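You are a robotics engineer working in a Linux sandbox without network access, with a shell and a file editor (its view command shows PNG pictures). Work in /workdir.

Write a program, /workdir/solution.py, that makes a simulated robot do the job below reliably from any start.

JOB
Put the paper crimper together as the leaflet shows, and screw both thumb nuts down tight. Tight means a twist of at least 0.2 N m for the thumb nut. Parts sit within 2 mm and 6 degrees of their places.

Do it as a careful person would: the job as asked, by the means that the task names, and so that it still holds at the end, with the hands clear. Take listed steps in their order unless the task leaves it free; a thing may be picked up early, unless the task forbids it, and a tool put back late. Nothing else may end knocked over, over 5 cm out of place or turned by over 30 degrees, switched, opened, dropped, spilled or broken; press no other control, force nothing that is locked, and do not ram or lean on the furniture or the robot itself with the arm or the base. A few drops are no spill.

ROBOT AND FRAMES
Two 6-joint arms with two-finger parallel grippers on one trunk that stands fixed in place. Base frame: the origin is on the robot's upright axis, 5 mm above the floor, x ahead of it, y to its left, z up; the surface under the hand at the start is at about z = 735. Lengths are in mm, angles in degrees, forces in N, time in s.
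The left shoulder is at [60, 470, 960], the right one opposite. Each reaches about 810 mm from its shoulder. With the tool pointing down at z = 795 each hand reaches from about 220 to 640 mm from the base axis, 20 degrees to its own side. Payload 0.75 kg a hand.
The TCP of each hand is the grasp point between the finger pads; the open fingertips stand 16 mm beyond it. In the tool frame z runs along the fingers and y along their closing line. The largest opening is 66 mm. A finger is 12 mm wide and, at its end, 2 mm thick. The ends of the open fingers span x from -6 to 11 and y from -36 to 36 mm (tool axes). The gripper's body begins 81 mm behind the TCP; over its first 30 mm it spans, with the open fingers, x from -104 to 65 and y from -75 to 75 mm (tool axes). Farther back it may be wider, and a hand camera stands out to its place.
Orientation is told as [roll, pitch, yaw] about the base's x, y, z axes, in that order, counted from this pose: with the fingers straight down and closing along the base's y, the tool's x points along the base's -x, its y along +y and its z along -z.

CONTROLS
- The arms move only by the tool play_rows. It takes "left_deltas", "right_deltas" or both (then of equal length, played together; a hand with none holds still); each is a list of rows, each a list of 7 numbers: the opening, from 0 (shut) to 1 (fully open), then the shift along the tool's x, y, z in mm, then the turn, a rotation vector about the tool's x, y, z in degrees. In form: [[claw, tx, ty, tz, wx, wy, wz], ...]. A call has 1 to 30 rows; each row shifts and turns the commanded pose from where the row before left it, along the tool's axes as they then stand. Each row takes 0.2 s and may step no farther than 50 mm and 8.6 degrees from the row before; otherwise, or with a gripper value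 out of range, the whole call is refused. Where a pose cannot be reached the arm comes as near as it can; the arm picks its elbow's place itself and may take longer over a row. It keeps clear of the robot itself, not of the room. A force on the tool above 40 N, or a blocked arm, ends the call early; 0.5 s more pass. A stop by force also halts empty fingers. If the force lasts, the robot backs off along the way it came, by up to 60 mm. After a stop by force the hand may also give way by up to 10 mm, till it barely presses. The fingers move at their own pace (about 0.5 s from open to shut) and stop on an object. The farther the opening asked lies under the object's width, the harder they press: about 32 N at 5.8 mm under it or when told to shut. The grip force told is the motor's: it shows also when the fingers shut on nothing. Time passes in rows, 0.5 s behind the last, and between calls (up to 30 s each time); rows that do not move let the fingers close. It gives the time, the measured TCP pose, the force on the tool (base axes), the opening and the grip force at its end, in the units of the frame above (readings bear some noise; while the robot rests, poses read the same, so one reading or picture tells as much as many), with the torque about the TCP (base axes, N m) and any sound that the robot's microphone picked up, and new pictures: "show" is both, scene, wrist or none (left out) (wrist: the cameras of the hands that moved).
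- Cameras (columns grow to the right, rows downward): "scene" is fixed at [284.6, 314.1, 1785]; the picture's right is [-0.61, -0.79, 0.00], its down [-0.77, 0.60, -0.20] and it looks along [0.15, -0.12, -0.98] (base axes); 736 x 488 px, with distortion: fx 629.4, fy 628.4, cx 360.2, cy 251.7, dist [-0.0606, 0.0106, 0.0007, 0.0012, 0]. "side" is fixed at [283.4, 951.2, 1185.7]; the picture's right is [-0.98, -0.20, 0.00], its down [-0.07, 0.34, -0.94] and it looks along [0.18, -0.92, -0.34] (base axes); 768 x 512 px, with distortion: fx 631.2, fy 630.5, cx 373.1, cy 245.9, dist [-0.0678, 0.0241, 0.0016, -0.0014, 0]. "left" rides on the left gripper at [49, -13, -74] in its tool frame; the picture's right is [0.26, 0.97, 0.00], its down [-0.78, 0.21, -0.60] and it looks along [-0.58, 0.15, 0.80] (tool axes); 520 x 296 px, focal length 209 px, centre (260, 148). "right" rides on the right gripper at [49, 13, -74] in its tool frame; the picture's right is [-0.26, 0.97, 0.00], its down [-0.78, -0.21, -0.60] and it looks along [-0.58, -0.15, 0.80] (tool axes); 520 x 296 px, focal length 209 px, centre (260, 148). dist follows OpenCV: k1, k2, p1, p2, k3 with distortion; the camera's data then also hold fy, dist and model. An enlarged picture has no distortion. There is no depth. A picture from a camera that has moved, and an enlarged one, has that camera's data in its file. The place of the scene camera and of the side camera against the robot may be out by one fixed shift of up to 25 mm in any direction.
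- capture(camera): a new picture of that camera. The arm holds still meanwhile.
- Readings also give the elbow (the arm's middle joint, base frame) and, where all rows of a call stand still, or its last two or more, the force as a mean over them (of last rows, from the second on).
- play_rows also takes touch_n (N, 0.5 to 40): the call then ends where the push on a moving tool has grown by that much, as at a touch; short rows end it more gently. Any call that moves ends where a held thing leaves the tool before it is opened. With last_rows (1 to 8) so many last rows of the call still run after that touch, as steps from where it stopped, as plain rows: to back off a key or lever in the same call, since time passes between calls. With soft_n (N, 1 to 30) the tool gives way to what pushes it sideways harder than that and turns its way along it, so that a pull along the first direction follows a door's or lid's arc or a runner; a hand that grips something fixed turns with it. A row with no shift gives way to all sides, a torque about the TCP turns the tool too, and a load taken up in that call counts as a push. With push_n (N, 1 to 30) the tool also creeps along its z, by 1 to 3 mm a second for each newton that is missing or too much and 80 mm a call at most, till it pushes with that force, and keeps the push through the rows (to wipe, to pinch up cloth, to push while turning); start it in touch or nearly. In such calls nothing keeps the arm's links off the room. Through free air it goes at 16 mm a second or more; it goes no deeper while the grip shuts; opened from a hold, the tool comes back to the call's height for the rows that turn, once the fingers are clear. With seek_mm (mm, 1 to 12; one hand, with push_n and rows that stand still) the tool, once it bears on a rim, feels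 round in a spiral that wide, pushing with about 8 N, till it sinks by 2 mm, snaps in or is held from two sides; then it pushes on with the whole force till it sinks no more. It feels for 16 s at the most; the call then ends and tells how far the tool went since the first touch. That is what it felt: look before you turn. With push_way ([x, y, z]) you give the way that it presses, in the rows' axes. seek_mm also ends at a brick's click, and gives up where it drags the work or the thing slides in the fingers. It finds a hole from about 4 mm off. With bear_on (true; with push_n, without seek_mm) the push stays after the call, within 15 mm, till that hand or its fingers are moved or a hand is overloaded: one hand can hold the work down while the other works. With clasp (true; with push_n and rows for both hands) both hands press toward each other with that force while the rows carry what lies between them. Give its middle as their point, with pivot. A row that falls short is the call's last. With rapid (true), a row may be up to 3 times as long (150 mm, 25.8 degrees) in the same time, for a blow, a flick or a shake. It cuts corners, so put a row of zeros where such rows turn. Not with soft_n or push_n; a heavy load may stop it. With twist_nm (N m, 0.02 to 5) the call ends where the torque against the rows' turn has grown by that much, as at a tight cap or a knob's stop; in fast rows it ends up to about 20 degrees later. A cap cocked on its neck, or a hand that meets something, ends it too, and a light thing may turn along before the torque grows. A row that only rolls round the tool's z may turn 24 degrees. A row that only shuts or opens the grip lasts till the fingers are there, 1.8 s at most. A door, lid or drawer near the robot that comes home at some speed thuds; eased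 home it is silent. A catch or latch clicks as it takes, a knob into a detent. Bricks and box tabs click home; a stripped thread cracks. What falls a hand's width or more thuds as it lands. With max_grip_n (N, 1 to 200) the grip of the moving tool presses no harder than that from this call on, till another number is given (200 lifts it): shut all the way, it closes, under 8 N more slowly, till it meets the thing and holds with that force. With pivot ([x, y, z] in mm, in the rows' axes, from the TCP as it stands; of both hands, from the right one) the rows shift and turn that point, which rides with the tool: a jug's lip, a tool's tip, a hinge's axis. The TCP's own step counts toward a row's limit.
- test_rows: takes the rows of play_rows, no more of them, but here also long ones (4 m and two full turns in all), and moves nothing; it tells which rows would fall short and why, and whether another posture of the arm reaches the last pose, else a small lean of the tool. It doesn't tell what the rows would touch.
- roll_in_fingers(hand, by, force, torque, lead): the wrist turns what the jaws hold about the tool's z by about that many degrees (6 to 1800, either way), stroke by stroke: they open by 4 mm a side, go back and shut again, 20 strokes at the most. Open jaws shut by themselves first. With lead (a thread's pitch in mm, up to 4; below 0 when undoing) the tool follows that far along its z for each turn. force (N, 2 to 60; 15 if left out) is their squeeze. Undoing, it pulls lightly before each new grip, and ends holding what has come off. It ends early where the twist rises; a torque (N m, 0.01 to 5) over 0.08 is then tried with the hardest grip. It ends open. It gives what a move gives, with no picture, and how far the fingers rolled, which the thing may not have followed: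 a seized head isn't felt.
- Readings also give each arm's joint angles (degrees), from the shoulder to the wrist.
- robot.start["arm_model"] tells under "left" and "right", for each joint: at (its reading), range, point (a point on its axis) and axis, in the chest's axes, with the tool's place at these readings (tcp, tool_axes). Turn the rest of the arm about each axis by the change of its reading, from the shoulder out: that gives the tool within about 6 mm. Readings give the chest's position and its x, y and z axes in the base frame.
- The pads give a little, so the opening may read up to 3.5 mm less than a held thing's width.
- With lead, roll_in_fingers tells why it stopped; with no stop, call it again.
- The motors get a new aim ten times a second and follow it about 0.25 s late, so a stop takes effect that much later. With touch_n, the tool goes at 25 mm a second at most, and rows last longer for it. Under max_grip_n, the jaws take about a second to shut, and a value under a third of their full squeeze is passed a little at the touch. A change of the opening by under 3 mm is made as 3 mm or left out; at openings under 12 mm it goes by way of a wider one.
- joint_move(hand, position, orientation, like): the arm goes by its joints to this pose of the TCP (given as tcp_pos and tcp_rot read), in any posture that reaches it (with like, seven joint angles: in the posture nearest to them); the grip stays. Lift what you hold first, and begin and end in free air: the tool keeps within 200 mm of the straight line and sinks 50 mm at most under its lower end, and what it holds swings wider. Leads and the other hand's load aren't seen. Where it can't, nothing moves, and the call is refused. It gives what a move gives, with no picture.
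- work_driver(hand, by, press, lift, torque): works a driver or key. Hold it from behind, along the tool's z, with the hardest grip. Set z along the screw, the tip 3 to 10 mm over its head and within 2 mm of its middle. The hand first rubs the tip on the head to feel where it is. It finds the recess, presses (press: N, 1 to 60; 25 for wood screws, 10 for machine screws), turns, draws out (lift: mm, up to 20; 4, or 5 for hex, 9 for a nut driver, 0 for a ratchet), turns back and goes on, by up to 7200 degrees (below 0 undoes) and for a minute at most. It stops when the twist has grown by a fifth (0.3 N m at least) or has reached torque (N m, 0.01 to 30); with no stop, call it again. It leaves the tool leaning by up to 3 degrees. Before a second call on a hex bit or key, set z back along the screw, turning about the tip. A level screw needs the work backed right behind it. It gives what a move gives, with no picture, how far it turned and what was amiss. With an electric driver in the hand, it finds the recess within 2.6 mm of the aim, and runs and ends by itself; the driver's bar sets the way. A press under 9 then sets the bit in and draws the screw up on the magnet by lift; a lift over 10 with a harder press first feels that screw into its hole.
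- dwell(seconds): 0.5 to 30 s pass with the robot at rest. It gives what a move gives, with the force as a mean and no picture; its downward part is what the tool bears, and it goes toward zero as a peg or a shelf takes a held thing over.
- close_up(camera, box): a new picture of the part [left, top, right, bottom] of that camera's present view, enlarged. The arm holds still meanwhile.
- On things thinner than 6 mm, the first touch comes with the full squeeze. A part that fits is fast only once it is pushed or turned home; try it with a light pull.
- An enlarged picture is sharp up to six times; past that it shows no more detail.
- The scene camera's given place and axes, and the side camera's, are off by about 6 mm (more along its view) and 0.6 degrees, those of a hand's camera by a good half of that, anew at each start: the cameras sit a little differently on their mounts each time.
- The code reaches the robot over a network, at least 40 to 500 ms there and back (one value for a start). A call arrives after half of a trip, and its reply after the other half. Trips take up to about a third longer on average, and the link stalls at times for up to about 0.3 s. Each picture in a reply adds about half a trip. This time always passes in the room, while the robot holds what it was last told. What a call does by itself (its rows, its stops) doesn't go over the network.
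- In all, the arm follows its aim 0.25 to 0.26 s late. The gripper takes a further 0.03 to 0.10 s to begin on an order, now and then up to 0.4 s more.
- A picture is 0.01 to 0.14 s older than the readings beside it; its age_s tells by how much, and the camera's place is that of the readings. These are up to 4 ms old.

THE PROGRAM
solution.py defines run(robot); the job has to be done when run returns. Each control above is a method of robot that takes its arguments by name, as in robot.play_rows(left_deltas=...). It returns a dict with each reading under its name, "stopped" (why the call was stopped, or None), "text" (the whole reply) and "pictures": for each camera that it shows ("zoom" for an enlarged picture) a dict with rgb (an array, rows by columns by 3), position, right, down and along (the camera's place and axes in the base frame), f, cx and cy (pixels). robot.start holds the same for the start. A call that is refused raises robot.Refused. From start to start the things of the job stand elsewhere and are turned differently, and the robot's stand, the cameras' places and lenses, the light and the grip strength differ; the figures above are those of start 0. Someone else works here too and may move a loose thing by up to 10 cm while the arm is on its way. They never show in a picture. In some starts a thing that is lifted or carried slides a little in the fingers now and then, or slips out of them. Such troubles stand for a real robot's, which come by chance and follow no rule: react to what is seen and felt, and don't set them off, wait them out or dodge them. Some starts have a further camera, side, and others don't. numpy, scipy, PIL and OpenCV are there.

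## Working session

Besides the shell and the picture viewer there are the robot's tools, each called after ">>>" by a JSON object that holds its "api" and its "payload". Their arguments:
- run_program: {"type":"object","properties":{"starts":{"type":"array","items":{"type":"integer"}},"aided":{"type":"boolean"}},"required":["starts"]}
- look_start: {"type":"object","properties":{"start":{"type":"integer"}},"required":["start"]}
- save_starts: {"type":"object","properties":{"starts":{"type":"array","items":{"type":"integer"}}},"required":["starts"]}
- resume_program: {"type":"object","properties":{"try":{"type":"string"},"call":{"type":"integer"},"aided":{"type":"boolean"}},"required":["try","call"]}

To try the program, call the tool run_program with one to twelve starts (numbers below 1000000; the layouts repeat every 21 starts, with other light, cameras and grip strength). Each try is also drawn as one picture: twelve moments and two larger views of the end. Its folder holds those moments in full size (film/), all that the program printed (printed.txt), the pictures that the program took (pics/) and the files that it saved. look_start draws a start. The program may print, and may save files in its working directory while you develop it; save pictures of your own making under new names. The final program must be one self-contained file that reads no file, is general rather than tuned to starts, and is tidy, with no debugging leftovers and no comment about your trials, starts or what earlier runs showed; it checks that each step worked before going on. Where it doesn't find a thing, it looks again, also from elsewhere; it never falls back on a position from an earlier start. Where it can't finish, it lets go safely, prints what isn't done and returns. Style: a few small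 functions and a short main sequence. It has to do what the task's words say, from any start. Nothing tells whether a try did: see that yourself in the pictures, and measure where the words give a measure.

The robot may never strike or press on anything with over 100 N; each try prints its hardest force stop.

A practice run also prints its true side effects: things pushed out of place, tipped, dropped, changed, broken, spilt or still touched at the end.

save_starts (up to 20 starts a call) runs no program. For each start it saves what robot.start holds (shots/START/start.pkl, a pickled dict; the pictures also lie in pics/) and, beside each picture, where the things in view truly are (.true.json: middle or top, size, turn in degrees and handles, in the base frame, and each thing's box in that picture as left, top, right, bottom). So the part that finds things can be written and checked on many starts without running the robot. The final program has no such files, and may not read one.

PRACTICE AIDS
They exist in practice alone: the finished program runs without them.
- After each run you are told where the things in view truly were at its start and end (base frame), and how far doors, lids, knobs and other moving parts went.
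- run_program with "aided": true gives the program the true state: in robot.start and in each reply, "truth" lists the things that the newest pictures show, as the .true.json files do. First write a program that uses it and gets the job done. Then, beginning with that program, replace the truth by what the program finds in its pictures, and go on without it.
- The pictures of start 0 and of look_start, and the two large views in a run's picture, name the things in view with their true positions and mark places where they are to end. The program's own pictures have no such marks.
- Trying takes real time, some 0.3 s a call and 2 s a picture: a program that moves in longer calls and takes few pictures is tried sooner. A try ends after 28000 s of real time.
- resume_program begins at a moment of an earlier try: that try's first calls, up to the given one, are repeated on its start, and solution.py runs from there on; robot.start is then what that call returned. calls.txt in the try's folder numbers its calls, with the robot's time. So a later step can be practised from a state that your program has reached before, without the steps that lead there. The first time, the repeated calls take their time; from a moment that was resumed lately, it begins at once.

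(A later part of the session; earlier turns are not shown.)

```bash
cd /workdir && cat src/a_geometry.py src/e_arm.py src/f_kinds.py src/g_cell.py
```

```text
"""Assemble the paper crimper: two rollers, two bearing blocks, the top plate and two thumb nuts.

Every part is located by fitting the edges of its model to enlarged pictures. The hand camera sees
the held part and its place together, so the arm's own errors drop out of the alignment.
Poses are 4 x 4 matrices in mm; angles are in degrees.
"""
from contextlib import suppress
from dataclasses import dataclass, replace
from itertools import islice, product

import cv2
import numpy as np
from numpy.linalg import inv, norm
from scipy.optimize import least_squares
from scipy.spatial import ConvexHull
from scipy.spatial.transform import Rotation


# ---------------------------------------------------------------- poses

LEVEL, DOWN = np.eye(4), np.diag([-1.0, 1.0, -1.0, 1.0])
UP = np.array([0.0, 0.0, 1.0])


def shift(x=0.0, y=0.0, z=0.0):
    pose = np.eye(4)
    pose[:3, 3] = x, y, z
    return pose


def turn(x=0.0, y=0.0, z=0.0):
    pose = np.eye(4)
    pose[:3, :3] = cv2.Rodrigues(np.radians([x, y, z]))[0]
    return pose


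def from_step(step):
    return shift(*step[:3]) @ turn(*step[3:])


def to_step(pose):
    return np.r_[pose[:3, 3], Rotation.from_matrix(pose[:3, :3]).as_rotvec(degrees=True)]


def apply(pose, points):
    return np.asarray(points, float) @ pose[:3, :3].T + pose[:3, 3]


def unit(vectors):
    return vectors / np.maximum(norm(vectors, axis=-1, keepdims=True), 1e-9)


def angle(a, b):
    return np.degrees(np.arccos(np.clip(unit(a) @ unit(b), -1, 1)))


def heading(vector):
    return np.degrees(np.arctan2(vector[1], vector[0]))


def placed(pose, position):
    return shift(*position - pose[:3, 3]) @ pose


def levelled(pose):
    return shift(*pose[:3, 3]) @ turn(z=heading(pose[:, 0]))


def between(start, end, share):
    return start @ from_step(share * to_step(inv(start) @ end))


class Trouble(Exception):
    """A step did not work."""
# ---------------------------------------------------------------- the arms

UPPER_ARM, FOREARM, HAND = np.array([59.6, 0.0, 300.0]), 300.0, 199.7
JOINT_RANGE = np.array([(-170, 170), (-60, 68), (32, 165), (-120, 120), (11, 120), (-165, 165)])


class Arm:
    """One arm. Its poses are true ones: the measured errors of its joints are taken out of the readings."""

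    def __init__(self, robot, name):
        model = robot.start["arm_model"][name]
        self.robot, self.name, self.side = robot, name, model["axis"][0][2]
        self.shoulder = np.add(robot.start["chest position"], model["point"][1])
        self.errors, self.trim, self.claw = np.zeros(8), np.zeros(6), 1.0
        self.note(robot.start)
        self.command = self.joints
        self.camera = Camera(robot, name, self)
        self.load, self.hold = None, None

    def note(self, reply):
        pose = shift(*reply[self.name + "_tcp_pos"])
        pose[:3, :3] = Rotation.from_euler("xyz", reply[self.name + "_tcp_rot"], degrees=True).as_matrix()
        self.joints = self.solve(pose @ DOWN)
        self.opening = reply[self.name + "_width"]
        self.twist = reply[self.name + "_wrist_torque"] @ pose[:3, 2]
        return reply

    def chain(self, q):
        return (shift(*self.shoulder) @ turn(z=q[0]) @ turn(y=q[1]) @ shift(*UPPER_ARM) @ turn(y=q[2])
                @ shift(z=FOREARM) @ turn(z=q[3]) @ turn(y=q[4]) @ turn(z=q[5]) @ shift(z=HAND))

    def wrist(self, pose):
        """Where the wrist is, from the shoulder."""
        return pose[:3, 3] - HAND * pose[:3, 2] - self.shoulder

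    def beyond(self, point, radius):
        """How far a point lies outside a circle round the shoulder, seen from above."""
        return max(norm((point - self.shoulder)[:2]) - radius, 0)

    def solve(self, pose):
        wrist = self.wrist(pose)
        upper, reach, crook = norm(UPPER_ARM), norm(wrist), angle(UPPER_ARM, UP)
        bend, lift = np.degrees(np.arccos(np.clip(
            [(reach ** 2 - upper ** 2 - FOREARM ** 2) / (2 * upper * FOREARM),
             (reach ** 2 + upper ** 2 - FOREARM ** 2) / (2 * upper * reach)], -1, 1)))
        q = [heading(wrist), angle(wrist, UP) - lift - crook, bend + crook]
        rest = (turn(z=q[0]) @ turn(y=q[1] + q[2]))[:3, :3].T @ pose[:3, :3]
        return np.array(q + [heading(rest[:, 2]), angle(rest[:, 2], UP), heading(rest[2] * (-1, 1, 0))])

    def pose_at(self, q):
        return self.chain(q + self.errors[:6]) @ turn(*self.errors[6:])

    def joints_for(self, pose):
        return self.solve(pose @ turn(*-self.errors[6:])) - self.errors[:6]

    @property
    def tool(self):
        return self.pose_at(self.joints)

    def reaches(self, *poses):
        """Whether the arm gets from pose to pose within its joints' ranges."""
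        last = None
        for pose in poses:
            if norm(self.wrist(pose)) > norm(UPPER_ARM) + FOREARM:
                return False
            q = self.joints_for(pose)
            if (q != np.clip(q, *JOINT_RANGE.T)).any() or last is not None and abs(q - last).max() > 70:
                return False
            last = q
        return True

    def lag(self, q, sense):
        """How far weight and friction leave the joints from their command as they turn one way, or stand."""
        out = norm(self.wrist(self.chain(q))[:2])
        sag = np.array([0.02, 0.0038 * out - 0.4, 0.45, 0.03, 0.05, 0.0])
        return sag + self.trim - sense * np.array([0.13, 0.0013 * out + 0.5, 0.5, 0.16, 0.25, 0.15])

    def call(self, control, command, **arguments):
        """Work a control that is to leave the joints with a command. A stop leaves them where they are."""
        reply = self.note(control(**arguments))
        if reply["stopped"] or "out of reach" in reply["text"]:
            self.command = self.joints
            raise Trouble(f"the {self.name} arm stopped: {reply['stopped'] or 'out of reach'}")
        self.command = command

    def play(self, commands):
        """Step the command through joint angles."""
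        for first in range(0, len(commands), 30):
            batch = commands[first:first + 30]
            poses = [self.chain(q) for q in [self.command] + batch]
            rows = [[self.claw, *to_step(inv(a) @ b).round(6).tolist()] for a, b in zip(poses, poses[1:])]
            self.call(self.robot.play_rows, batch[-1], **{self.name + "_deltas": rows})

    def line(self, *goals, pace=14.0):
        """Move straight from pose to pose, by about pace mm a row."""
        poses = []
        for start, goal in zip((self.tool, *goals), goals):
            step = to_step(inv(start) @ goal)
            shares = np.linspace(0, np.pi / 2, int(max(norm(step[:3]) / pace, norm(step[3:]) / 4)) + 4)[1:]
            poses += [between(start, goal, share) for share in np.sin(shares)]
        self.follow(poses)

    def follow(self, poses):
        """Go through poses, one a row, each joint led by its lag."""
        path = [self.joints] + [self.joints_for(pose) for pose in poses]
        senses = np.clip(np.diff(path, axis=0) / 0.02, -1, 1)
        commands = [q - self.lag(q, sense) for q, sense in zip(path, [0.7 * senses[0], *senses])]
        self.play(commands + commands[-1:])

    def come_again(self, goal):
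        """Small steps stick in the joints, so back off and come down afresh, learning from the miss."""
        self.line(shift(z=6) @ goal, goal)
        self.trim = np.clip(self.trim + 0.4 * (self.joints - self.joints_for(goal)), -1, 1)

    def jump(self, goal):
        """Go through free air by the joints, which also sets the command afresh; if that is refused, by rows."""
        q = self.joints_for(goal)
        pose, self.trim = self.chain(q) @ DOWN, np.zeros(6)
        try:
            self.call(self.robot.joint_move, q, hand=self.name, position=pose[:3, 3].tolist(),
                      orientation=Rotation.from_matrix(pose[:3, :3]).as_euler("xyz", degrees=True).tolist(),
                      like=np.insert(q * (self.side, 1, 1, self.side, 1, self.side), 2, 0).tolist())
        except self.robot.Refused:
            self.play(list(np.linspace(self.command, q, int(abs(q - self.command).sum() / 3) + 2)))

    def grip(self, opening):
        """Move the fingers, with the arm pressing on nothing."""
        self.claw = float(np.clip(opening / FULL_OPENING, 0, 1))
        self.play([self.joints - self.lag(self.joints, 0)] * 5)

# ---------------------------------------------------------------- how things look, lie and are held

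@dataclass(eq=False)
class Grip:
    hold: np.ndarray        # the part's pose in the tool
    width: float
    cost: float
    final: bool             # good enough to put the part in its place with


@dataclass(eq=False)
class Kind:
    name: str
    shape: Shape
    tint: tuple             # least and most of log(red / green) and log(blue / green), against the bench
    patch: tuple            # length, width and height above the table of what shows that tint from above
    rests: list             # the ways it may lie, from the middle of that patch
    grips: list = ()
    twins: list = ()        # turns that leave it fit for its place
    entry: float = 0.0      # its height above its place where it may first catch on the frame
    sides: list = ()        # directions in it that may point up half way through turning it over
    darkest: float = 0.2    # its least brightness against the bench
    faintest: float = 0.2   # how much more of that tint its patch has than what is round it, at the least
    likely: float = 0.45    # the score of a fit that will do where it is expected
    found: float = 0.56     # and the one that tells it from all else of its colour and size

    @property
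    def small(self):
        return np.ptp(self.shape.corners) < 30


def holding(attitude, lean, depth, point=(0, 0, 0), x=TIP[0]):
    """The hold with a point of the part depth mm behind the fingertips, the tool leaning about its closing line."""
    return shift(x, 0, TIP[2] - depth) @ turn(y=lean) @ DOWN @ attitude @ inv(shift(*point))


def roller_grips(middle):
    """By the barrel or, where that is hemmed in, by an end of the shaft."""
    return [Grip(holding(turn(z=end) @ turn(x=spin), lean, depth, (x, 0, 0), 1), width, cost, lean == end == cost == 0)
            for x, depth, width, cost in ((middle, 7, 30, 0), (-44, 3, 10, 25), (44, 3, 10, 25))
            for end, spin, lean in product((0, 180), range(-40, 41, 5), range(-45, 46, 5))]


def block_grips():
    across = [Grip(holding(turn(z=side), lean, depth, (0, y, 2.5)), 20, cost, abs(lean) <= 20 and y == 0)
              for side, lean, (depth, y, cost)
              in product((-90, 90), range(-180, 180, 5), ((2, 0, 0), (0, 0, 1), (2, -7, 6), (2, 7, 6)))]
    return across + [Grip(holding(turn(x=side), lean, 2), 16, 2, False)
                     for side, lean in product((-90, 90), range(-180, 180, 5))]


def plate_grips():
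    return [Grip(holding(turn(z=end), lean, depth), 54, cost, -15 <= lean <= 35)
            for end, lean, (depth, cost) in product((0, 180), range(-45, 46, 5), ((12, 0), (7, 2), (3, 4), (1.5, 10)))]


def nut_grips():
    return [Grip(holding(turn(z=yaw), lean, depth + 3.5 * (lean == 0), (0, 0, 3)), 26, cost, lean == 0)
            for yaw, lean, (depth, cost) in product(range(0, 360, 15), range(-180, 180, 5), ((3, 0), (1, 8)))]


def post_grips(width, attitude, *points):
    """Grips by which the frame or the board can be slid over the table, at points in their order of preference."""
    return [Grip(holding(turn(z=side) @ attitude, lean, 0, point), width, 8 * rank, False)
            for (rank, point), side, lean in product(enumerate(points), (0, 180), range(-45, 46, 5))]


def rough_grips(shape, pose):
    """Grips of a small part as it lies, from all sides; deep ones are best."""
    def width(way):
        return np.ptp(apply(way, shape.corners)[:, 1])

    narrowest = min(spun([placed(pose, np.zeros(3))], 1, 180), key=width)
    return [Grip(holding(way, lean, depth), width(way), cost + (width(way) - width(narrowest)) / 2, False)
            for way, lean, (depth, cost)
            in product(spun([narrowest], 15), range(-50, 51, 5), ((5, 0), (2, 15), (0, 30)))]


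def spun(attitudes, step, end=360):
    return [turn(z=yaw) @ attitude for attitude in attitudes for yaw in range(0, end, step)]


TEAL, WHITE = (-3, -0.14, -0.3, 0.5), (0.1, 0.0)
ROLLS = [turn(x=spin) for spin in range(-60, 61, 5)]
A_LEAFLET = Kind("leaflet", LEAFLET, (0.03, 0.3, -0.05, 0.3), (420, 24, 16),
                 spun([turn(z=-3) @ shift(y=-12)], 3, 7), darkest=0.5, faintest=0.35, found=0.2)
A_FRAME = Kind("frame", FRAME, TEAL, (160, 110, 25), spun([turn(z=-30)], 6, 61),
               post_grips(12, turn(z=90), (-40, 0, 36), (-40, 16, 60), (-40, -16, 60)), found=0.38)
A_CLOSED_FRAME = replace(A_FRAME, shape=CLOSED_FRAME)
A_BOARD = Kind("parts board", BOARD, (0.19, 0.6, -0.37, -0.08), (270, 220, 8), [LEVEL],
               post_grips(30, LEVEL, (-30, -6, 20), (-110, -6, 20)) + post_grips(36, LEVEL, (-40, -72, 13))
               + post_grips(34, turn(x=-20), (-30, -6, 25), (-110, -6, 25)))
A_DRIVE_ROLLER = Kind("drive roller", DRIVE_ROLLER, (0.7, 4, -0.6, 0.6), (18, 40, 35), spun([shift(x=-62.6)], 10),
                      roller_grips(5), ROLLS, POST_TOP - 47 + 6, likely=0.29, found=0.34)
AN_UPPER_ROLLER = Kind("upper roller", UPPER_ROLLER, (0.05, 0.3, -0.03, 0.3), (60, 29, 32), spun([turn(z=-8)], 4, 17),
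                       roller_grips(0), spun(ROLLS, 180), POST_TOP - 77 + 6, likely=0.29, found=0.34)
A_PLATE = Kind("top plate", PLATE, TEAL, (110, 54, 25), [LEVEL], plate_grips(), spun([LEVEL], 180), 20)
A_BLOCK = Kind("bearing block", BLOCK, (0.05, 0.19, -0.075, 0.05), (20, 20, 16),
               spun([LEVEL, turn(x=180)], 15, 180) + spun([turn(x=90), turn(y=90), turn(x=28), turn(y=28)], 15),
               block_grips(), spun([LEVEL], 180), 16, [(0, 1, 0), (0, -1, 0)])
A_NUT = Kind("thumb nut", NUT, (0.1, 0.75, -3, -0.38), (22, 22, 16),
             [LEVEL, turn(y=180)] + spun([turn(y=25), turn(y=155)], 24)
             + spun([turn(y=54), turn(y=78), turn(y=90)], 12),
             nut_grips(), spun([LEVEL], 15), 12, ring(1, 0), found=0.45)
# ---------------------------------------------------------------- what stands where

BENCH = np.dstack(np.meshgrid(np.arange(190.0, 830, 2), np.arange(-560.0, 600, 2), indexing="ij"))
LOOSE = [A_DRIVE_ROLLER, AN_UPPER_ROLLER, A_PLATE, A_NUT, A_NUT, A_BLOCK, A_BLOCK]


@dataclass(eq=False)
class Thing:
    kind: Kind
    pose: np.ndarray = None
    seat: np.ndarray = None     # its pose in the frame, once it is put in
    slid_from: tuple = ()


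class Cell:
    """The robot and what is known about the things before it."""

    def __init__(self, robot):
        self.robot, self.table, self.scene = robot, 735.0, Camera(robot, "scene")
        self.arms = self.left, self.right = Arm(robot, "left"), Arm(robot, "right")
        self.things = [Thing(kind) for kind in [A_LEAFLET, A_FRAME, A_BOARD] + LOOSE]
        self.leaflet, self.frame, self.board = self.things[:3]
        self.empty_spots, self.unknown = [], np.zeros(BENCH.shape[:2], bool)

    def loose(self, kind):
        return [thing for thing in self.things if thing.kind is kind and thing.seat is None]

    def missing(self):
        return [thing for thing in self.things if thing.pose is None and thing not in (self.left.load, self.right.load)]

    def lying(self):
        return [thing for thing in self.things if thing.kind in LOOSE and thing.seat is None and thing.pose is not None]

    def misses_at(self, pose):
        """How often a hand's camera has found nothing there."""
        return sum(norm(pose[:2, 3] - spot) < 12 for spot in self.empty_spots)

    def carried_by(self, base):
        """The parts that go along with the frame or the board."""
        fitted = [part for part in self.things if part.seat is not None and base is self.frame]
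        return fitted + [part for part in self.lying()
                         if base.kind.shape.depth(np.r_[(inv(base.pose) @ part.pose)[:2, 3], 4]) > 0]

    def solids(self, *but):
        return [(thing.kind.shape, thing.pose if thing.seat is None else self.frame.pose @ thing.seat)
                for thing in self.things
                if (thing if thing.seat is None else self.frame).pose is not None and thing not in but]

    def blockers(self, arm, thing):
        """What may hide a thing from a hand's camera."""
        near = [(shape, pose) for shape, pose in self.solids(thing, arm.load, self.leaflet, self.board)
                if norm((pose - arm.tool)[:2, 3]) < 200]
        held = [(arm.load.kind.shape, arm.tool @ arm.hold)] if arm.load not in (None, thing) else []
        return arm.camera.fingers + held + near

    def landed(self, thing, pose, way=UP, start=10.0):
        """The pose moved down along a way, from start mm higher, till it rests on something. Rollers tip too."""
        shape, way = thing.kind.shape, way / way[2]
        under = [(BOARD_AS_SUPPORT if other is BOARD else other, place)
                 for other, place in self.solids(thing, self.leaflet) if thing.kind in LOOSE]

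        def dropped(pose):
            height, bottom = start, self.table - lowest(shape, pose)
            while height > bottom and (room := gap([(shape, shift(*height * way) @ pose)], under)) > -1.0:
                height -= max(room, 0.5)
            return shift(*(height + 1.0 if height > bottom else bottom) * way) @ pose

        rest = dropped(levelled(pose) if shape.shiny else pose)
        for tip in (-4, 4) if shape.shiny else ():
            while (tipped := dropped(rest @ turn(y=tip)))[2, 3] < rest[2, 3] - 0.3:
                rest = tipped
        return rest


def tints(view, level, known, darkest):
    """The bench as from straight above: log(red / green) and log(blue / green) against its own colour.

    Known solids and what is too dark or too aslant are left out. Small spots that outshine the bench count as white.
    """
    points, free = np.insert(BENCH, 2, level, axis=2), np.ones(view.rgb.shape[:2], np.uint8)
    for shape, pose in known:
        cv2.fillConvexPoly(free, cv2.convexHull(view.project(apply(pose, shape.corners)).round().astype(np.int32)), 0)
    rgb, free = (cv2.remap(image, view.project(points).astype(np.float32), None, cv2.INTER_LINEAR)
                 for image in (view.rgb, cv2.erode(free, None)))
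    free = (free > 0) & (norm(BENCH - view.pose[:2, 3], axis=2) < 1.25 * (view.pose[2, 3] - level))
    greenness = (rgb[..., 1] + 8.0) / (rgb[..., 0] + 8.0)
    mat = rgb[free & (abs(greenness - np.percentile(greenness[free], 70)) < 0.08)]
    rgb[~free] = bench = np.median(mat[mat[:, 1] >= np.median(mat[:, 1])], axis=0)
    colours = np.log((rgb + 8.0) / (bench + 8.0))
    tint = (colours[..., ::2] - colours[..., 1:2]) * (colours.max(2, keepdims=True) > np.log(darkest))
    tint[((colours > 0.03) & (rgb > 1.12 * cv2.medianBlur(rgb, 31))).all(2)] = WHITE
    return tint


def patches(cell, camera, view, kind):
    """Poses of the patches of a kind's colour and size that no known thing accounts for, likeliest first."""
    length, width, height = kind.patch
    known = camera.fingers + cell.solids(cell.board, None if kind.tint == TEAL else cell.frame)
    tint = tints(view, cell.table + height, known, kind.darkest)
    mask = ((tint > kind.tint[::2]) & (tint < kind.tint[1::2])).all(2).astype(np.float32)
    reach = int(np.hypot(length, width) / 4) + 7
    across = 2 * np.dstack(np.mgrid[-reach:reach + 1, -reach:reach + 1])
    yaws, slack, answers = range(-180, 0, 6 if length != width else 180), max(width / 16, 2), []
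    for yaw in yaws:
        outside = (abs(across @ turn(z=yaw)[:2, :2]) - (length / 2, width / 2)).max(2)
        inner, rim = outside <= 0, (outside > slack) & (outside < slack + 10)
        answers.append(cv2.filter2D(mask, -1, inner / inner.sum() - rim / rim.sum()))
    answer, turns = np.max(answers, axis=0), np.argmax(answers, axis=0)
    for _ in range(9):
        at = np.unravel_index(answer.argmax(), answer.shape)
        if answer[at] < kind.faintest:
            return
        yield shift(*BENCH[at], cell.table + height) @ turn(z=yaws[turns[at]])
        answer[norm(BENCH - BENCH[at], axis=2) < 0.4 * (length + width)] = 0


def recognise(cell, camera, thing, patch):
    """Look closely at a patch. Gives the pose that the thing has if it is there, and its score.

    The scene camera is trusted less at a spot each time that a hand's camera has found nothing there.
    """
    kind, way = thing.kind, camera.pose[:3, 3] - patch[:3, 3]
    guesses = [standing(kind.shape, patch @ rest, cell.table) for rest in kind.rests]
    if kind in LOOSE:
        first = cell.landed(thing, patch @ kind.rests[0], way, 130)
        guesses = [placed(rest, first[:3, 3]) if kind.small else cell.landed(thing, patch @ rest, way, 30)
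                   for rest in kind.rests]
    span = max(kind.patch[0] / 5, 7) / unit(way)[2] ** 2
    view = camera.look([apply(guess, box(*zip(*kind.shape.bounds))) for guess in guesses], 11 + span / 2)
    pose, score = match(view, kind.shape, guesses, span, camera.fingers, (10 + norm(way) / 40, 8))
    score *= min(1.3 * share_in_view(view, kind.shape, pose, camera.fingers), 1)
    pose = cell.landed(thing, levelled(pose) if angle(pose[:3, 2], UP) < 7 else pose, way, 40)
    return pose, score - 0.07 * cell.misses_at(pose) * (camera is cell.scene)


def search(cell, camera):
    """Look over the bench for the things whose places are not known, and note where else it is not bare."""
    view = camera.look(np.insert(BENCH[::20, ::20], 2, cell.table, axis=2), 100)
    for kind in dict.fromkeys(thing.kind for thing in cell.missing()):
        missing = [thing for thing in cell.missing() if thing.kind is kind]
        finds = [recognise(cell, camera, missing[0], patch) for patch in patches(cell, camera, view, kind)]
        for pose, score in best(finds, len(finds)):
            others = cell.solids(cell.board, cell.leaflet)
            taken = gap([(kind.shape, pose)], others) < -4 or any(norm((pose - at)[:3, 3]) < 12 for _, at in others)
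            if missing and score > kind.found and not taken:
                missing.pop().pose = pose
    if camera is cell.scene:
        cell.unknown = norm(tints(view, cell.table, cell.solids(), 0.01), axis=2) > 0.08
```

```bash
cd /workdir && cat src/h_travel.py src/i_plan.py
```

```text
# ---------------------------------------------------------------- getting about

WRIST_HEIGHT, WRIST_REACH = 385.0, 555.0


def above(cell, arm, pose):
    """The pose lifted to where the hand clears everything in any attitude."""
    wrist = arm.wrist(pose)
    inward = wrist[:2] * min(WRIST_REACH / norm(wrist[:2]) - 1, 0)
    return shift(*inward, max(cell.table + WRIST_HEIGHT - arm.shoulder[2] - wrist[2], 0)) @ pose


def rise(cell, arm):
    high = above(cell, arm, arm.tool)
    if high[2, 3] - arm.tool[2, 3] > 25:
        arm.line(high, pace=20)


def park(cell, *arms):
    for arm in arms:
        place = above(cell, arm, shift(*arm.shoulder + (240, 45 * (arm is cell.left), 0)) @ DOWN)
        if norm((place - arm.tool)[:3, 3]) > 40:
            rise(cell, arm)
            arm.jump(place)


def travel(cell, arm, goal):
    park(cell, cell.right if arm is cell.left else cell.left)
    rise(cell, arm)
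    arm.jump(above(cell, arm, goal))
    arm.line(goal, pace=20)


def hand(tool, opening):
    return fingers(tool, opening) + [(HAND_BODY, tool)]


def clearance(cell, solids, *but):
    """How far some solids are from the robot's trunk, the things and the table, whose height is known best."""
    over_table = min(lowest(*solid) for solid in solids) - cell.table
    return min(3 * over_table, gap(solids, cell.solids(*but) + [(TRUNK, LEVEL)]))


def viewpoints(cell, arm, point, distance):
    """Poses of the open hand from which its camera sees a point between the fingers, the most upright first."""
    sight = arm.camera.mount[:3, 3] + distance * unit(TIP - arm.camera.mount[:3, 3])
    toward = shift(*point) @ turn(z=heading(point - arm.shoulder))
    for lean, roll, yaw in product((0, -15, 15, -30, -45), (0, 15, -15), (0, 30, -30, 60, -60, 90, -90)):
        tool = toward @ turn(roll, lean) @ turn(z=yaw) @ DOWN @ inv(shift(*sight))
        if arm.reaches(tool, above(cell, arm, tool)) and clearance(cell, hand(tool, FULL_OPENING)) > 14:
            yield tool


def sight(cell, arm, thing, guesses, span, in_doubt=False):
    """Measure a thing's pose with a hand's camera, starting from the likeliest guess."""
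    shape, blockers = thing.kind.shape, cell.blockers(arm, thing)
    plane = arm.tool @ turn(x=90) if thing is arm.load else LEVEL
    view = arm.camera.look(apply(guesses[0], shape.corners), span + 4)
    pose, score = match(view, shape, guesses[:1], span, blockers, plane=plane)
    if len(guesses) > 1:
        move, span = (shift(*(pose - guesses[0])[:3, 3]), 8) if score > thing.kind.likely else (LEVEL, span)
        other = match(view, shape, [move @ guess for guess in guesses[1:]], span, blockers, plane=plane)
        pose, score = fullest(view, shape, [(pose, score + 0.02), other], blockers)
    may_be_tipped = not shape.shiny or in_doubt and len(guesses) > 1
    if may_be_tipped and 1 < score / thing.kind.likely < 1.75:
        pose, score = refit(view, shape, pose, score, blockers)
    if score < thing.kind.likely * (1.2 if in_doubt else 1):
        raise Trouble(f"the {thing.kind.name} is not where it was expected")
    return pose


# ---------------------------------------------------------------- measuring the robot's own errors

def calibrate_camera(arm):
    """Find how the hand's camera sits from the dark outline of the open fingers."""
    tips = Shape([shape.bodies[0] + pose[:3, 3] for shape, pose in fingers(LEVEL, arm.opening)], 0.5)
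    tips.sharp[:] = False
    for depths in (range(-21, 22, 3), [0]):
        view = arm.camera.look(apply(arm.tool, box([0], (-45, 45), (0, 16))), 8)
        grey = view.rgb.mean(2)
        dark, light = np.percentile(grey, (2, 70))
        view.rgb = np.dstack([255 * np.clip((grey - dark) / (light - dark), 0.25, 0.7)] * 3)
        guesses = [slide(view, tips, shift(*depth * view.pose[:3, 2]) @ arm.tool, 14, plane=view.pose)[0]
                   for depth in depths]
        pose, score = best(fit(view, tips, guess, reaches=(30, 20, 12, 8, 5, 3, 2, 2), slack=(8, 0.4))
                           for guess in [arm.tool] + guesses)[0]
        if score < 0.65:
            raise Trouble(f"the {arm.name} camera does not make out its fingers")
        arm.camera.mount = inv(pose) @ view.pose


def sightings(cell, arm, thing, count):
    """Measure a thing from unlike postures. Gives the joint readings, each with the thing's pose in the tool."""
    middle = apply(thing.pose, np.mean(thing.kind.shape.bounds, axis=0))
    poses = [tool for distance in (220, 270) for tool in viewpoints(cell, arm, middle, distance)
             if tool[2, 3] > cell.table + 165]
    postures, used, found = [arm.joints_for(tool) * (2, 1, 1, 1, 1, 0.4) for tool in poses], [], []
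    while len(found) < count and len(used) < min(2 * count, len(poses)):
        k = np.argmax([min((norm(q - other) for other in used), default=0) for q in postures])
        used.append(postures[k])
        travel(cell, arm, poses[k])
        view = arm.camera.look(apply(thing.pose, thing.kind.shape.corners), 35)
        pose = levelled(thing.pose)
        for span in (50, 12):
            pose, score = match(view, thing.kind.shape, nudged(view, pose), span, arm.camera.fingers, (30, 10))
        if score > 0.6:
            found.append((arm, arm.joints, thing, inv(arm.tool) @ pose))
    return found


def calibrate_arms(cell, marks):
    """Find the joints' errors and the table's height from views of two level things, and with them their poses."""
    seen = []
    for arm, near, far in zip(cell.arms, marks, marks[::-1]):
        across = sightings(cell, arm, far, 3)
        seen += across + sightings(cell, arm, near, 7 - len(across))
    if len(seen) < 10 or len({(arm, mark) for arm, _, mark, _ in seen}) < 3:
        raise Trouble("the hands' cameras make out too little")
    rough = {mark: levelled(mark.pose) for mark in marks}
    spread = np.r_[np.tile([1, 1, 1, 2.5, 2.5, 1.5, 0.4, 0.4], 2), [100] * 8]

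    def adopt(x):
        cell.left.errors, cell.right.errors = x[:8], x[8:16]
        return {mark: rough[mark] @ shift(*move[:3]) @ turn(z=move[3])
                for mark, move in zip(marks, x[16:].reshape(2, 4))}

    def misfit(x):
        poses = adopt(x)
        return np.concatenate([to_step(inv(arm.pose_at(q)) @ poses[mark] @ inv(held)) * (1, 1, 1, 5, 5, 5)
                               for arm, q, mark, held in seen] + [x / spread])

    result = least_squares(misfit, np.zeros(24), loss="soft_l1", f_scale=2)
    if np.percentile(abs(result.fun), 90) > 5:
        adopt(np.zeros(24))
        raise Trouble("the views do not agree")
    for mark, pose in adopt(result.x).items():
        mark.pose = pose
    cell.table = cell.frame.pose[2, 3]


def calibrate_scene(cell, marks):
    """Find the scene camera's place from its view of things that the hands have measured."""
    eye, corners, seen = cell.scene.mount, box((-55, 55), (-27, 27), [0]), []
    for mark in marks:
        view = cell.scene.look(apply(mark.pose, mark.kind.shape.corners), 55)
        pose, score = match(view, mark.kind.shape, [mark.pose], 55, slack=(35, 2))
        if score < mark.kind.likely:
            raise Trouble(f"the scene camera does not make out the {mark.kind.name}")
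        seen.append(apply(inv(eye) @ pose, corners))

    def misfit(x):
        due = np.array([apply(inv(eye @ from_step(x)) @ mark.pose, corners) for mark in marks])
        return np.r_[1000 * (unit(seen) - unit(due)).ravel(), (seen - due)[..., 2].ravel() / 15,
                     x / np.repeat([15, 0.6], 3)]

    cell.scene.mount = eye @ from_step(least_squares(misfit, np.zeros(6)).x)
# ---------------------------------------------------------------- choosing a grip

STANDOFF, SPARE = 40.0, 11.0
MOST_LEAN = 56.0
LEANING = np.array([DOWN @ turn(y=lean) for lean in range(-50, 51, 5)])


@dataclass
class Move:
    cost: float
    arm: Arm = None
    grip: Grip = None
    target: np.ndarray = None   # where the thing goes: on the table or, if final, in the frame
    final: bool = False


def effort(cell, arm, tool):
    """The cost of an awkward posture; infinite out of reach."""
    lean, ready = angle(-tool[:3, 2], UP), tool @ shift(z=-STANDOFF)
    if lean > MOST_LEAN or not arm.reaches(tool, ready, above(cell, arm, ready), above(cell, arm, tool), tool):
        return np.inf
    q = arm.joints_for(tool)
    return (lean / 20) ** 2 + (q[5] / 120) ** 2 + max(25 - q[4], 0) / 5 + (max(75 - q[2], 0) / 16) ** 2


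def crowding(room, wanted=6.0):
    """The cost of a tight spot; infinite where there is no room."""
    return max(wanted - room, 0) ** 2 / 2 if room > 1.0 else np.inf


def tightness(cell, pose, grip, *but):
    """The cost of what is in the hand's way as it takes or leaves a thing."""
    tool, room = pose @ inv(grip.hold), np.inf
    ready = tool @ shift(z=-STANDOFF)
    for on_way in (tool, between(tool, ready, 0.4), ready, shift(z=25) @ tool, shift(z=60) @ tool):
        if room > 1:
            room = min(room, clearance(cell, hand(on_way, grip.width + SPARE), *but))
    return crowding(room)


def fouling(shape, grip):
    """The cost of a grip in which the thing itself is in the open hand's way."""
    return crowding(gap(hand(LEVEL, grip.width + SPARE + 4), [(shape, grip.hold)]))


def cheapest(moves, extra_cost, count=1):
    """The cheapest moves once an extra cost, slow to work out, is added."""
    kept = []
    for move in sorted(moves, key=lambda move: move.cost):
        if move.cost == np.inf or len(kept) == count and move.cost >= kept[-1].cost - 0.5:
            break
        move.cost += extra_cost(move)
        kept = sorted(kept + [move] * int(move.cost < np.inf), key=lambda move: move.cost)[:count]
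    return kept


def pickups(cell, part, pose, arms, grips, count):
    moves = [Move(grip.cost + effort(cell, arm, pose @ inv(grip.hold)), arm, grip)
             for arm, grip in product(arms, grips)]
    return cheapest(moves, lambda move: max(fouling(part.kind.shape, move.grip),
                                            tightness(cell, pose, move.grip, part)), count)


def direct_moves(cell, part, pose, seat):
    """The best way, if there is one, for the left hand to take a part straight to its place."""
    def tool(move, height):
        return cell.frame.pose @ shift(z=height) @ move.target @ inv(move.grip.hold)

    picks = pickups(cell, part, pose, [cell.left], [grip for grip in part.kind.grips if grip.final], 12)
    moves = [Move(pick.cost, pick.arm, pick.grip, seat @ twin, True) for twin, pick in product(part.kind.twins, picks)]
    for move in moves:
        move.cost += effort(cell, move.arm, tool(move, 0))
    return cheapest(moves, lambda move: crowding(clearance(cell, hand(tool(move, 7), move.grip.width + 6), part), 4))


def free_spots(cell, part, arm):
    """Roomy spots on the table within easy reach of an arm and of the left one."""
    scored = []
    for x, y in product(range(270, 420, 25), range(-130, 340, 30)):
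        pose = standing(part.kind.shape, shift(x, y) @ turn(z=-90), cell.table)
        room = gap([(part.kind.shape, pose)], cell.solids(part) + [(TRUNK, shift(56, 0, -55))], 45)
        room -= 300 * max(cell.unknown[norm(BENCH - (x, y), axis=2) < 65].mean() - 0.12, 0)
        scored.append((pose[:3, 3], room - sum(each.beyond(pose[:3, 3], 520) ** 2 / 120 for each in (arm, cell.left))))
    return [spot for spot, _ in best(scored, 5)]


def overhang(part, attitude, grip):
    """How far the hand reaches under a held part, with a little to spare."""
    hand_bottom = min(lowest(*solid) for solid in hand(attitude @ inv(grip.hold), 0))
    return max(lowest(part.kind.shape, attitude) + 1.5 - hand_bottom, 0)


def attitudes(part, grip, ups):
    """How a held part can meet the table with one of some directions in it about up, each with its cost."""
    parts = LEANING @ grip.hold
    off = np.degrees(np.arccos(np.clip((parts[:, 2, :3] @ np.transpose(ups)).max(1), -1, 1)))
    return [(parts[k], off[k] / 2 + 16 * (1 + LEANING[k, 2, 2]))
            for k in np.flatnonzero(off < (11 if part.kind.small else 2))
            if overhang(part, parts[k], grip) < (1.5 if part.kind.small else 4)]


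def put_downs(cell, part, arm, grip, choices):
    """The best places on the table for a held part, in one of some attitudes; one for each way it may face."""
    def extra_cost(move):
        room = gap([(part.kind.shape, move.target)], cell.solids(part))
        return crowding(room - 6, 9) + tightness(cell, move.target, grip, part)

    spots, moves = free_spots(cell, part, arm), []
    choices = [(attitude, cell.table + overhang(part, attitude, grip), cost) for attitude, cost in choices]
    for yaw in range(0, 360, 30):
        targets = [(standing(part.kind.shape, placed(turn(z=yaw) @ attitude, spot), level), cost)
                   for (attitude, level, cost), spot in product(choices, spots)]
        moves += cheapest([Move(cost + effort(cell, arm, target @ inv(grip.hold)) / 2, arm, grip, target)
                           for target, cost in targets], extra_cost)
    return sorted(moves, key=lambda move: move.cost)


def staged_moves(cell, part, pose, grips, ups):
    """Ways to lay a part within the left hand's reach with one of some directions in it up, the best first."""
    choices = {}
    for grip in grips:
        if ways := attitudes(part, grip, ups):
            choices[replace(grip, cost=grip.cost + min(cost for _, cost in ways))] = ways
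    for pick in pickups(cell, part, pose, cell.arms, choices, 4):
        for move in put_downs(cell, part, pick.arm, pick.grip, choices[pick.grip]):
            yield replace(move, cost=move.cost + pick.cost)


def plan(cell, part, seat):
    """The next move for a part: into its place, else upright onto the table, else onto its side, else elsewhere."""
    kind, upright = part.kind, [twin[2, :3] for twin in part.kind.twins]

    def direct(pose):
        return direct_moves(cell, part, pose, seat)

    def righting(pose):
        return staged_moves(cell, part, pose, kind.grips, upright)

    def tipping(pose):
        return staged_moves(cell, part, pose, kind.grips, kind.sides)

    def shifting(pose):
        return staged_moves(cell, part, pose, rough_grips(kind.shape, pose), [pose[2, :3]])

    for move in direct(part.pose):
        return move
    pairs = [(righting, direct), (tipping, righting), (shifting, righting), (tipping, shifting), (shifting, tipping)]
    for first, second in pairs if kind.small else pairs[:1]:
        ways = ((move, -move.cost - after.cost) for move in first(part.pose)
                for after in islice(second(move.target), 1))
        for move, _ in best(islice(ways, 2 if first is righting else 8)):
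            return move
    raise Trouble(f"no hand can take the {kind.name}")


def way_to_let_go(cell, arm):
    """The move that lays what a hand holds most flatly on the table, however it is held."""
    parts = [placed(part, np.zeros(3)) for part in LEANING @ arm.hold]
    choices = [(part, -3 * lowest(arm.load.kind.shape, part)) for part in parts]
    for move in put_downs(cell, arm.load, arm, Grip(arm.hold, arm.opening + 4, 0, False), choices):
        return move
    raise Trouble(f"there is no room to put the {arm.load.kind.name} down")


def slides(cell, thing, way):
    """The best move, if there is one, that slides the frame or the board by a shift."""
    ends, load = (thing.pose, way @ thing.pose), cell.carried_by(thing)

    def extra_cost(move):
        return max(fouling(thing.kind.shape, move.grip), tightness(cell, ends[0], move.grip, thing),
                   tightness(cell, ends[1], move.grip, thing, *load))

    moves = [Move(grip.cost + sum(effort(cell, arm, pose @ inv(grip.hold)) for pose in ends) / 2, arm, grip, ends[1])
             for arm, grip in product(cell.arms, thing.kind.grips)]
    return cheapest(moves, extra_cost)


def frame_awkwardness(cell, pose):
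    """The cost of a frame that is far from the left arm or in the way to a part, and of pulling it along the pads."""
    across, along = abs((inv(cell.frame.pose) @ pose)[:2, 3])
    cost = cell.left.beyond(apply(pose, (*STUDS[0], 0)), 535) / 5 + max(along - across / 2, 0) / 8
    for part in set(cell.lying()) - set(cell.carried_by(cell.frame)):
        place = part.pose[:2, 3]
        cost += (25 - gap([(FRAME, pose)], [(part.kind.shape, part.pose)], 25)) / 2
        if part.kind.small or part not in cell.carried_by(cell.board):
            hand_place = place + 70 * unit(cell.left.shoulder[:2] - place)
            cost += max((140 if part.kind.small else 185) - norm(hand_place - pose[:2, 3]), 0) / 5
    return cost


def board_awkwardness(cell, pose):
    """The cost of a board whose load is hard to reach. The plate is held best if it need not change hands."""
    cost = 0
    for part in cell.carried_by(cell.board):
        arms, reach = ([cell.left], 655) if part.kind is A_PLATE else (cell.arms, 690 if part.kind.small else 672)
        place = (pose @ inv(cell.board.pose) @ part.pose)[:3, 3]
        cost += min(arm.beyond(place, reach) for arm in arms) ** 2 / 70
    return cost


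def handiest_way(cell, thing, awkwardness):
    """The shift by which the frame or the board is best slid; None if it is best left alone."""
    shape, start = thing.kind.shape, thing.pose
    around = [solid for solid in cell.solids() if gap([(shape, start)], [solid]) > 3] + [(TRUNK, shift(11, 0, -55))]

    def hindrance(move):
        if not slides(cell, thing, move.target):
            return np.inf
        path = [(shape, between(LEVEL, move.target, share) @ start) for share in np.linspace(0.2, 1, 6)]
        room = gap(path, around, 40)
        return max(gap([(shape, start)], around, 40) - room, 0) / 6 + 8 * (room < 2)

    moves = [Move(awkwardness(cell, start))]
    for length, bearing in product(range(30, 250, 15), range(90, 271, 15)):
        way = shift(*length * turn(z=bearing)[:3, 0])
        moves.append(Move(4 + length / 50 + awkwardness(cell, way @ start), target=way))
    return cheapest(moves, lambda move: 0 if move.target is None else hindrance(move))[0].target
```

```bash
cd /workdir && cat src/j_handling.py src/k_assembly.py src/z_main.py
```

```text
# ---------------------------------------------------------------- taking and placing things

def examine(cell, thing):
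    """Measure how a loose thing lies with a hand's camera, from elsewhere after each miss. Gives that arm."""
    kind, middle = thing.kind, apply(thing.pose, np.mean(thing.kind.shape.bounds, axis=0))
    rank = 1 + cell.misses_at(thing.pose)
    for distance in max(170, 70 + kind.patch[0]) + np.array([0, 50, 100]):
        if views := [((arm, tool), -tool[2, 2] + 0.15 * (arm is cell.left)) for arm in cell.arms
                     for tool in list(islice(viewpoints(cell, arm, middle, distance), rank))[-1:]]:
            break
    else:
        raise Trouble(f"the {kind.name} is out of reach")
    (arm, tool), _ = best(views)[0]
    travel(cell, arm, tool)
    others = kind.rests if kind.small else [turn(z=yaw) @ thing.pose for yaw in (-8, -4, 4, 8)]
    guesses = [placed(attitude, thing.pose[:3, 3]) for attitude in [thing.pose] + others]
    cell.empty_spots.append(thing.pose[:2, 3])
    thing.pose = sight(cell, arm, thing, guesses, 20, in_doubt=True)
    cell.empty_spots.pop()
    if kind.small:      # it cannot lie sunk in what bears it
        thing.pose = shift(z=np.clip((cell.landed(thing, thing.pose) - thing.pose)[2, 3], 0, 4)) @ thing.pose
    return arm


def check_hold(cell, arm, span=2):
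    """Measure how the part sits in the fingers, in which it may have slid or tipped."""
    guesses = [arm.tool @ shift(*TIP) @ turn(y=tip) @ shift(*-TIP) @ arm.hold for tip in (0, -10, 10, -22, 22)]
    arm.hold = inv(arm.tool) @ sight(cell, arm, arm.load, guesses, span)


def settle(arm, goal, within):
    """Bring the tool to a goal, as closely as its joints allow."""
    arm.line(goal, pace=8)
    for _ in range(5):
        if norm((goal - arm.tool)[:3, 3] * (1, 1, 0.8)) > within:
            arm.come_again(goal)


def take_hold(cell, thing, move):
    """Close the fingers on a thing, looking at it again on the way. Gives its pose in the tool."""
    arm, grip = move.arm, move.grip
    travel(cell, arm, thing.pose @ inv(grip.hold) @ shift(z=-STANDOFF))
    if thing is not cell.board:
        thing.pose = sight(cell, arm, thing, [thing.pose], 10)
    arm.grip(grip.width + SPARE)
    settle(arm, thing.pose @ inv(grip.hold) @ shift(z=-STANDOFF / 2), 2.5)
    if thing is not cell.board:
        thing.pose = sight(cell, arm, thing, [thing.pose], 3)
    settle(arm, thing.pose @ inv(grip.hold), 1.3)
    arm.grip(0)
    if not min(grip.width - 5, 0.6 * grip.width) < arm.opening < grip.width + 3:
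        raise Trouble(f"the fingers missed the {thing.kind.name}")
    miss = to_step(inv(arm.tool) @ thing.pose @ inv(grip.hold))
    return from_step(miss * (1, 0, 1, 0, 1, 0)) @ grip.hold


def pick(cell, part, move):
    arm = move.arm
    arm.hold, arm.load, part.pose = take_hold(cell, part, move), part, None
    arm.line(shift(z=50) @ arm.tool, pace=8)


def release(arm):
    if arm.load:
        arm.load.pose, arm.load = arm.tool @ arm.hold, None
    arm.grip(arm.opening + 9)
    arm.line(arm.tool @ shift(z=-STANDOFF / 2), pace=8)
    arm.grip(FULL_OPENING)


def set_down(cell, part, move):
    arm = move.arm
    travel(cell, arm, shift(z=25) @ move.target @ inv(arm.hold))
    with suppress(Trouble):
        check_hold(cell, arm, 5)
    arm.line(shift(z=-1) @ move.target @ inv(arm.hold), pace=4)
    release(arm)
    part.pose = cell.landed(part, part.pose)


def drag(cell, thing, way):
    """Slide the frame or the board over the table by one of its posts."""
    for move in slides(cell, thing, way):
        take_hold(cell, thing, move)
        move.arm.line(move.target @ inv(move.grip.hold), pace=4)
        thing.pose = move.target
        return release(move.arm)
    raise Trouble(f"no hand can slide the {thing.kind.name}")
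# ---------------------------------------------------------------- putting parts in

# Toward the shoulder and across. The arm gives way outward when it presses down, so it aims a little short.
AIMS = [(0.6, 0), (1.4, 0), (0.8, 0.8), (0.8, -0.8), (2.1, 0), (-0.2, 0)]


def sight_frame(cell, arm):
    cell.frame.pose = sight(cell, arm, cell.frame, [cell.frame.pose], 12)


def peek_at_frame(cell, arm, over):
    """The plate hides the frame, so look at it from beside the pose over it."""
    def edges_in_view(tool):
        view = View(arm.camera.plain, tool @ arm.camera.mount)
        return share_in_view(view, FRAME, cell.frame.pose, fingers(tool, arm.opening) + [(PLATE, tool @ arm.hold)])

    tools = [shift(*aside) @ over for aside in ring(55, 0, sides=12)]
    tool, _ = best((tool, edges_in_view(tool) * arm.reaches(over, tool)) for tool in tools)[0]
    arm.line(tool)
    sight_frame(cell, arm)
    arm.line(over)


def insert(cell, part, move):
    """Line the held part up over its place and lower it in. Where it catches, lift it and aim a little aside."""
    arm, frame, entry = move.arm, cell.frame, part.kind.entry
    bottom = THREAD if part.kind is A_NUT else 2
    inward = turn(z=heading(arm.shoulder - frame.pose[:3, 3]))[:2, :2]

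    def tool(height, aim=(0, 0)):
        return shift(*inward @ aim) @ frame.pose @ shift(z=height) @ move.target @ inv(arm.hold)

    def held():
        return shift(*-move.target[:3, 3]) @ inv(frame.pose) @ arm.tool @ arm.hold

    def lowered(aim):
        heights = [*np.arange(entry - 5, bottom + 3, -8), bottom]
        for height, goal in [(height, tool(height, aim)) for height in heights]:
            arm.line(goal, pace=3)
            if height > entry - 20:
                check_hold(cell, arm)
            if held()[2, 3] > min(height + 7, entry - 2) or angle(held()[:3, 0], move.target[:3, 0]) > 7:
                break
        cocked = part.kind is A_NUT and angle(held()[:3, 2], UP) > 4
        return held()[2, 3] < min(bottom + 5, entry - 3) and not cocked

    check_hold(cell, arm, 5)
    travel(cell, arm, tool(entry + 22))
    for aim in AIMS:
        check_hold(cell, arm, 5)
        arm.line(tool(entry + 12))
        if part.kind is A_PLATE:
            peek_at_frame(cell, arm, tool(entry + 12))
        else:
            sight_frame(cell, arm)
        check_hold(cell, arm)
        settle(arm, tool(entry + 2, aim), 0.8)
        if lowered(aim):
            return
        arm.line(shift(z=entry + 12 - held()[2, 3]) @ arm.tool, pace=5)
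    raise Trouble(f"the {part.kind.name} does not go in")


def check_seat(cell, arm, part, seat):
    """Count a part as fitted if it is seen in its place; a nut, anywhere on its thread."""
    thread = THREAD * (part.kind is A_NUT)
    part.pose = sight(cell, arm, part, [cell.frame.pose @ shift(z=thread / 2) @ seat], 5, in_doubt=True)
    off = shift(*-seat[:3, 3]) @ inv(cell.frame.pose) @ part.pose @ inv(placed(seat, np.zeros(3)))
    if norm(off[:2, 3]) > 3.5 or off[2, 3] > thread + 2.5 or angle(off[:3, 2], UP) > 6:
        raise Trouble(f"the {part.kind.name} does not sit in its place")
    part.seat = seat
    if part.kind is A_PLATE:
        cell.frame.kind = A_CLOSED_FRAME
        cell.things.remove(part)
    return part


# ---------------------------------------------------------------- screwing a nut down

NUT_IN_PADS = TIP - 5 * UP
SNUG, TIGHT, AMPLE = 0.18, 0.27, 0.36       # N m at the wrist, whose own friction takes up to 0.06


def swivel(arm, start, begin, end):
    """Turn the tool clockwise about the nut in its pads, from one angle past a pose to another."""
    angles = np.linspace(begin, end, int(abs(end - begin) / 7) + 2)[1:]
    arm.follow([start @ shift(*NUT_IN_PADS) @ turn(z=each) @ shift(*-NUT_IN_PADS) for each in angles])


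def stroke(arm, step, most, enough, count):
    """Turn the nut step by step till the twist is enough, then open and turn back.

    Gives the hardest twist that was felt, as a mean over count steps.
    """
    start, readings, twist, turned = arm.tool, [], 0.0, 0
    while turned < most and twist < enough:
        swivel(arm, start, turned, turned + step)
        turned += step
        readings.append(arm.twist)
        twist = max(twist, sum(readings[-count:]) / count)
    arm.grip(40)
    swivel(arm, start, turned, 0)
    return twist


def wound_back(arm, nut):
    """The pose from which a stroke begins."""
    tool = placed(DOWN, nut.pose[:3, 3])
    return tool @ turn(z=-160 - arm.joints_for(tool)[5]) @ shift(*-NUT_IN_PADS)


def grip_nut(cell, arm, nut):
    """Close the fingers with the nut in the middle of the pads, lest it roll out of them."""
    for _ in range(5):
        nut.pose = sight(cell, arm, nut, [nut.pose], 5)
        if norm((wound_back(arm, nut) - arm.tool)[:3, 3] * (1, 1, 0.6)) < 1:
            break
        arm.come_again(wound_back(arm, nut))
    arm.grip(0)
    if arm.opening < 21:
        raise Trouble("the fingers missed the thumb nut")


def screw_down(cell, nut):
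    """Run a nut down in long strokes till it is snug, then tighten it till two short, slow ones have felt it tight."""
    arm, twist, felt_tight = cell.left, 0.0, 0
    travel(cell, arm, shift(z=20) @ wound_back(arm, nut))
    nut.pose = sight(cell, arm, nut, [nut.pose], 10)
    arm.grip(40)
    for _ in range(16):
        grip_nut(cell, arm, nut)
        if twist < SNUG:
            twist = stroke(arm, 20, 320, SNUG, 1)
        else:
            twist = stroke(arm, 3, 48, AMPLE, 3)
            felt_tight += twist >= TIGHT
        if felt_tight == 2:
            break
    else:
        raise Trouble("the thumb nut does not get tight")
    release(arm)
    if (inv(cell.frame.pose @ nut.seat) @ sight(cell, arm, nut, [nut.pose], 5))[2, 3] > 0.6 * THREAD:
        raise Trouble("the thumb nut is tight, but not down on the plate")
    print(f"A thumb nut is down, with {twist:.2f} N m at the wrist.")
# ---------------------------------------------------------------- the job

TRIES = 8


def survey(cell):
    """Find all loose things afresh."""
    park(cell, *cell.arms)
    for thing in cell.things:
        if thing.seat is None:
            thing.pose = None
    search(cell, cell.scene)
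    look_around(cell, cell.frame, cell.board, cell.leaflet)
    if cell.frame.pose is None:
        raise Trouble("the frame is not to be seen")


def look_around(cell, *wanted):
    """Search the bench with the hands' cameras while any of some things is missing."""
    for x, y in product((310, 440, 570, 680), (170, 0, 340, -170, -340)):
        arm = cell.left if y > 0 else cell.right
        if any(thing.pose is None for thing in wanted):
            for tool in islice(viewpoints(cell, arm, np.array([x, y, cell.table]), 330), 1):
                travel(cell, arm, tool)
                search(cell, arm.camera)


def nearest(cell, kind, place):
    look_around(cell, *cell.loose(kind))
    if not (found := [part for part in cell.loose(kind) if part.pose is not None]):
        raise Trouble(f"no {kind.name} is to be seen")
    return min(found, key=lambda part: norm((part.pose - place)[:3, 3]))


def get_ready(cell):
    park(cell, cell.right, cell.left)
    for arm in cell.arms:
        calibrate_camera(arm)
    survey(cell)
    marks = [cell.frame, nearest(cell, A_PLATE, LEVEL)]
    calibrate_arms(cell, marks)
    park(cell, *cell.arms)
    calibrate_scene(cell, marks)
    survey(cell)


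def draw_near(cell):
    """Slide the frame and the board to where the arms can work on them, a few times at the most."""
    for thing, awkwardness in ((cell.frame, frame_awkwardness), (cell.board, board_awkwardness)):
        if thing.pose is None or len(thing.slid_from) > 3 or handiest_way(cell, thing, awkwardness) is None:
            continue
        examine(cell, thing)
        if (way := handiest_way(cell, thing, awkwardness)) is not None:
            thing.slid_from += (thing.pose,)
            drag(cell, thing, way)
            survey(cell)


def fit_part(cell, kind, seat):
    """Put a part in its place, by way of the table if it has to change hands or be turned over."""
    for part in cell.loose(kind):
        if part.pose is None or norm((part.pose - cell.frame.pose @ seat)[:2, 3]) < 25:
            with suppress(Trouble):
                return check_seat(cell, examine(cell, cell.frame), part, seat)
    draw_near(cell)
    part = nearest(cell, kind, cell.frame.pose @ seat)
    for _ in range(7):
        examine(cell, part)
        move = plan(cell, part, seat)
        pick(cell, part, move)
        if move.final:
            insert(cell, part, move)
            release(move.arm)
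            return check_seat(cell, move.arm, part, move.target)
        set_down(cell, part, move)
    raise Trouble(f"the {kind.name} cannot be brought into a good grip")


def fasten(cell, seat):
    """Put a nut on a stud and screw it down. One that an earlier attempt has left there is checked afresh."""
    for part in cell.things:
        if part.seat is not None and np.allclose(part.seat[:3, 3], seat[:3, 3]):
            part.seat = part.pose = None
    screw_down(cell, fit_part(cell, A_NUT, seat))


def tidy_up(cell):
    board = cell.board
    if board.slid_from and board.pose is not None:
        back = (board.slid_from[0] - board.pose)[:2, 3]
        if norm(back) > 35:
            examine(cell, board)
            drag(cell, board, shift(*back - 15 * unit(back)))


def recover(cell):
    """After a mishap, get the hands clear and empty, and see where everything is now."""
    for arm in cell.arms:
        if arm.opening < 5:
            arm.load = None
        if arm.claw < 1 and not arm.load:
            release(arm)
    survey(cell)
    for arm in cell.arms:
        if arm.load:
            set_down(cell, arm.load, way_to_let_go(cell, arm))


def persist(cell, step, *details):
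    """Whether a step worked within a few tries."""
    for again in range(TRIES):
        try:
            if again:
                recover(cell)
            step(cell, *details)
            return True
        except (Trouble, cell.robot.Refused) as trouble:
            print("Trouble:", trouble)
    return False


JOB = {
    "find the parts": (get_ready,),
    "fit the drive roller": (fit_part, A_DRIVE_ROLLER, shift(z=47)),
    "fit the upper roller": (fit_part, AN_UPPER_ROLLER, shift(z=77)),
    "fit the first bearing block": (fit_part, A_BLOCK, shift(40, 0, 90)),
    "fit the second bearing block": (fit_part, A_BLOCK, shift(-40, 0, 90)),
    "fit the top plate": (fit_part, A_PLATE, shift(z=102)),
    "screw the first thumb nut down": (fasten, shift(*STUDS[0], 114)),
    "screw the second thumb nut down": (fasten, shift(*STUDS[1], 114)),
    "put the parts board back": (tidy_up,),
}


def run(robot):
    cell, to_do = Cell(robot), list(JOB)
    while to_do and persist(cell, *JOB[to_do[0]]):
        to_do.pop(0)
    with suppress(Trouble, robot.Refused):
        recover(cell)
    print("Not done: " + ", ".join(to_do) if to_do else "The crimper is assembled and both thumb nuts are tight.")
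```

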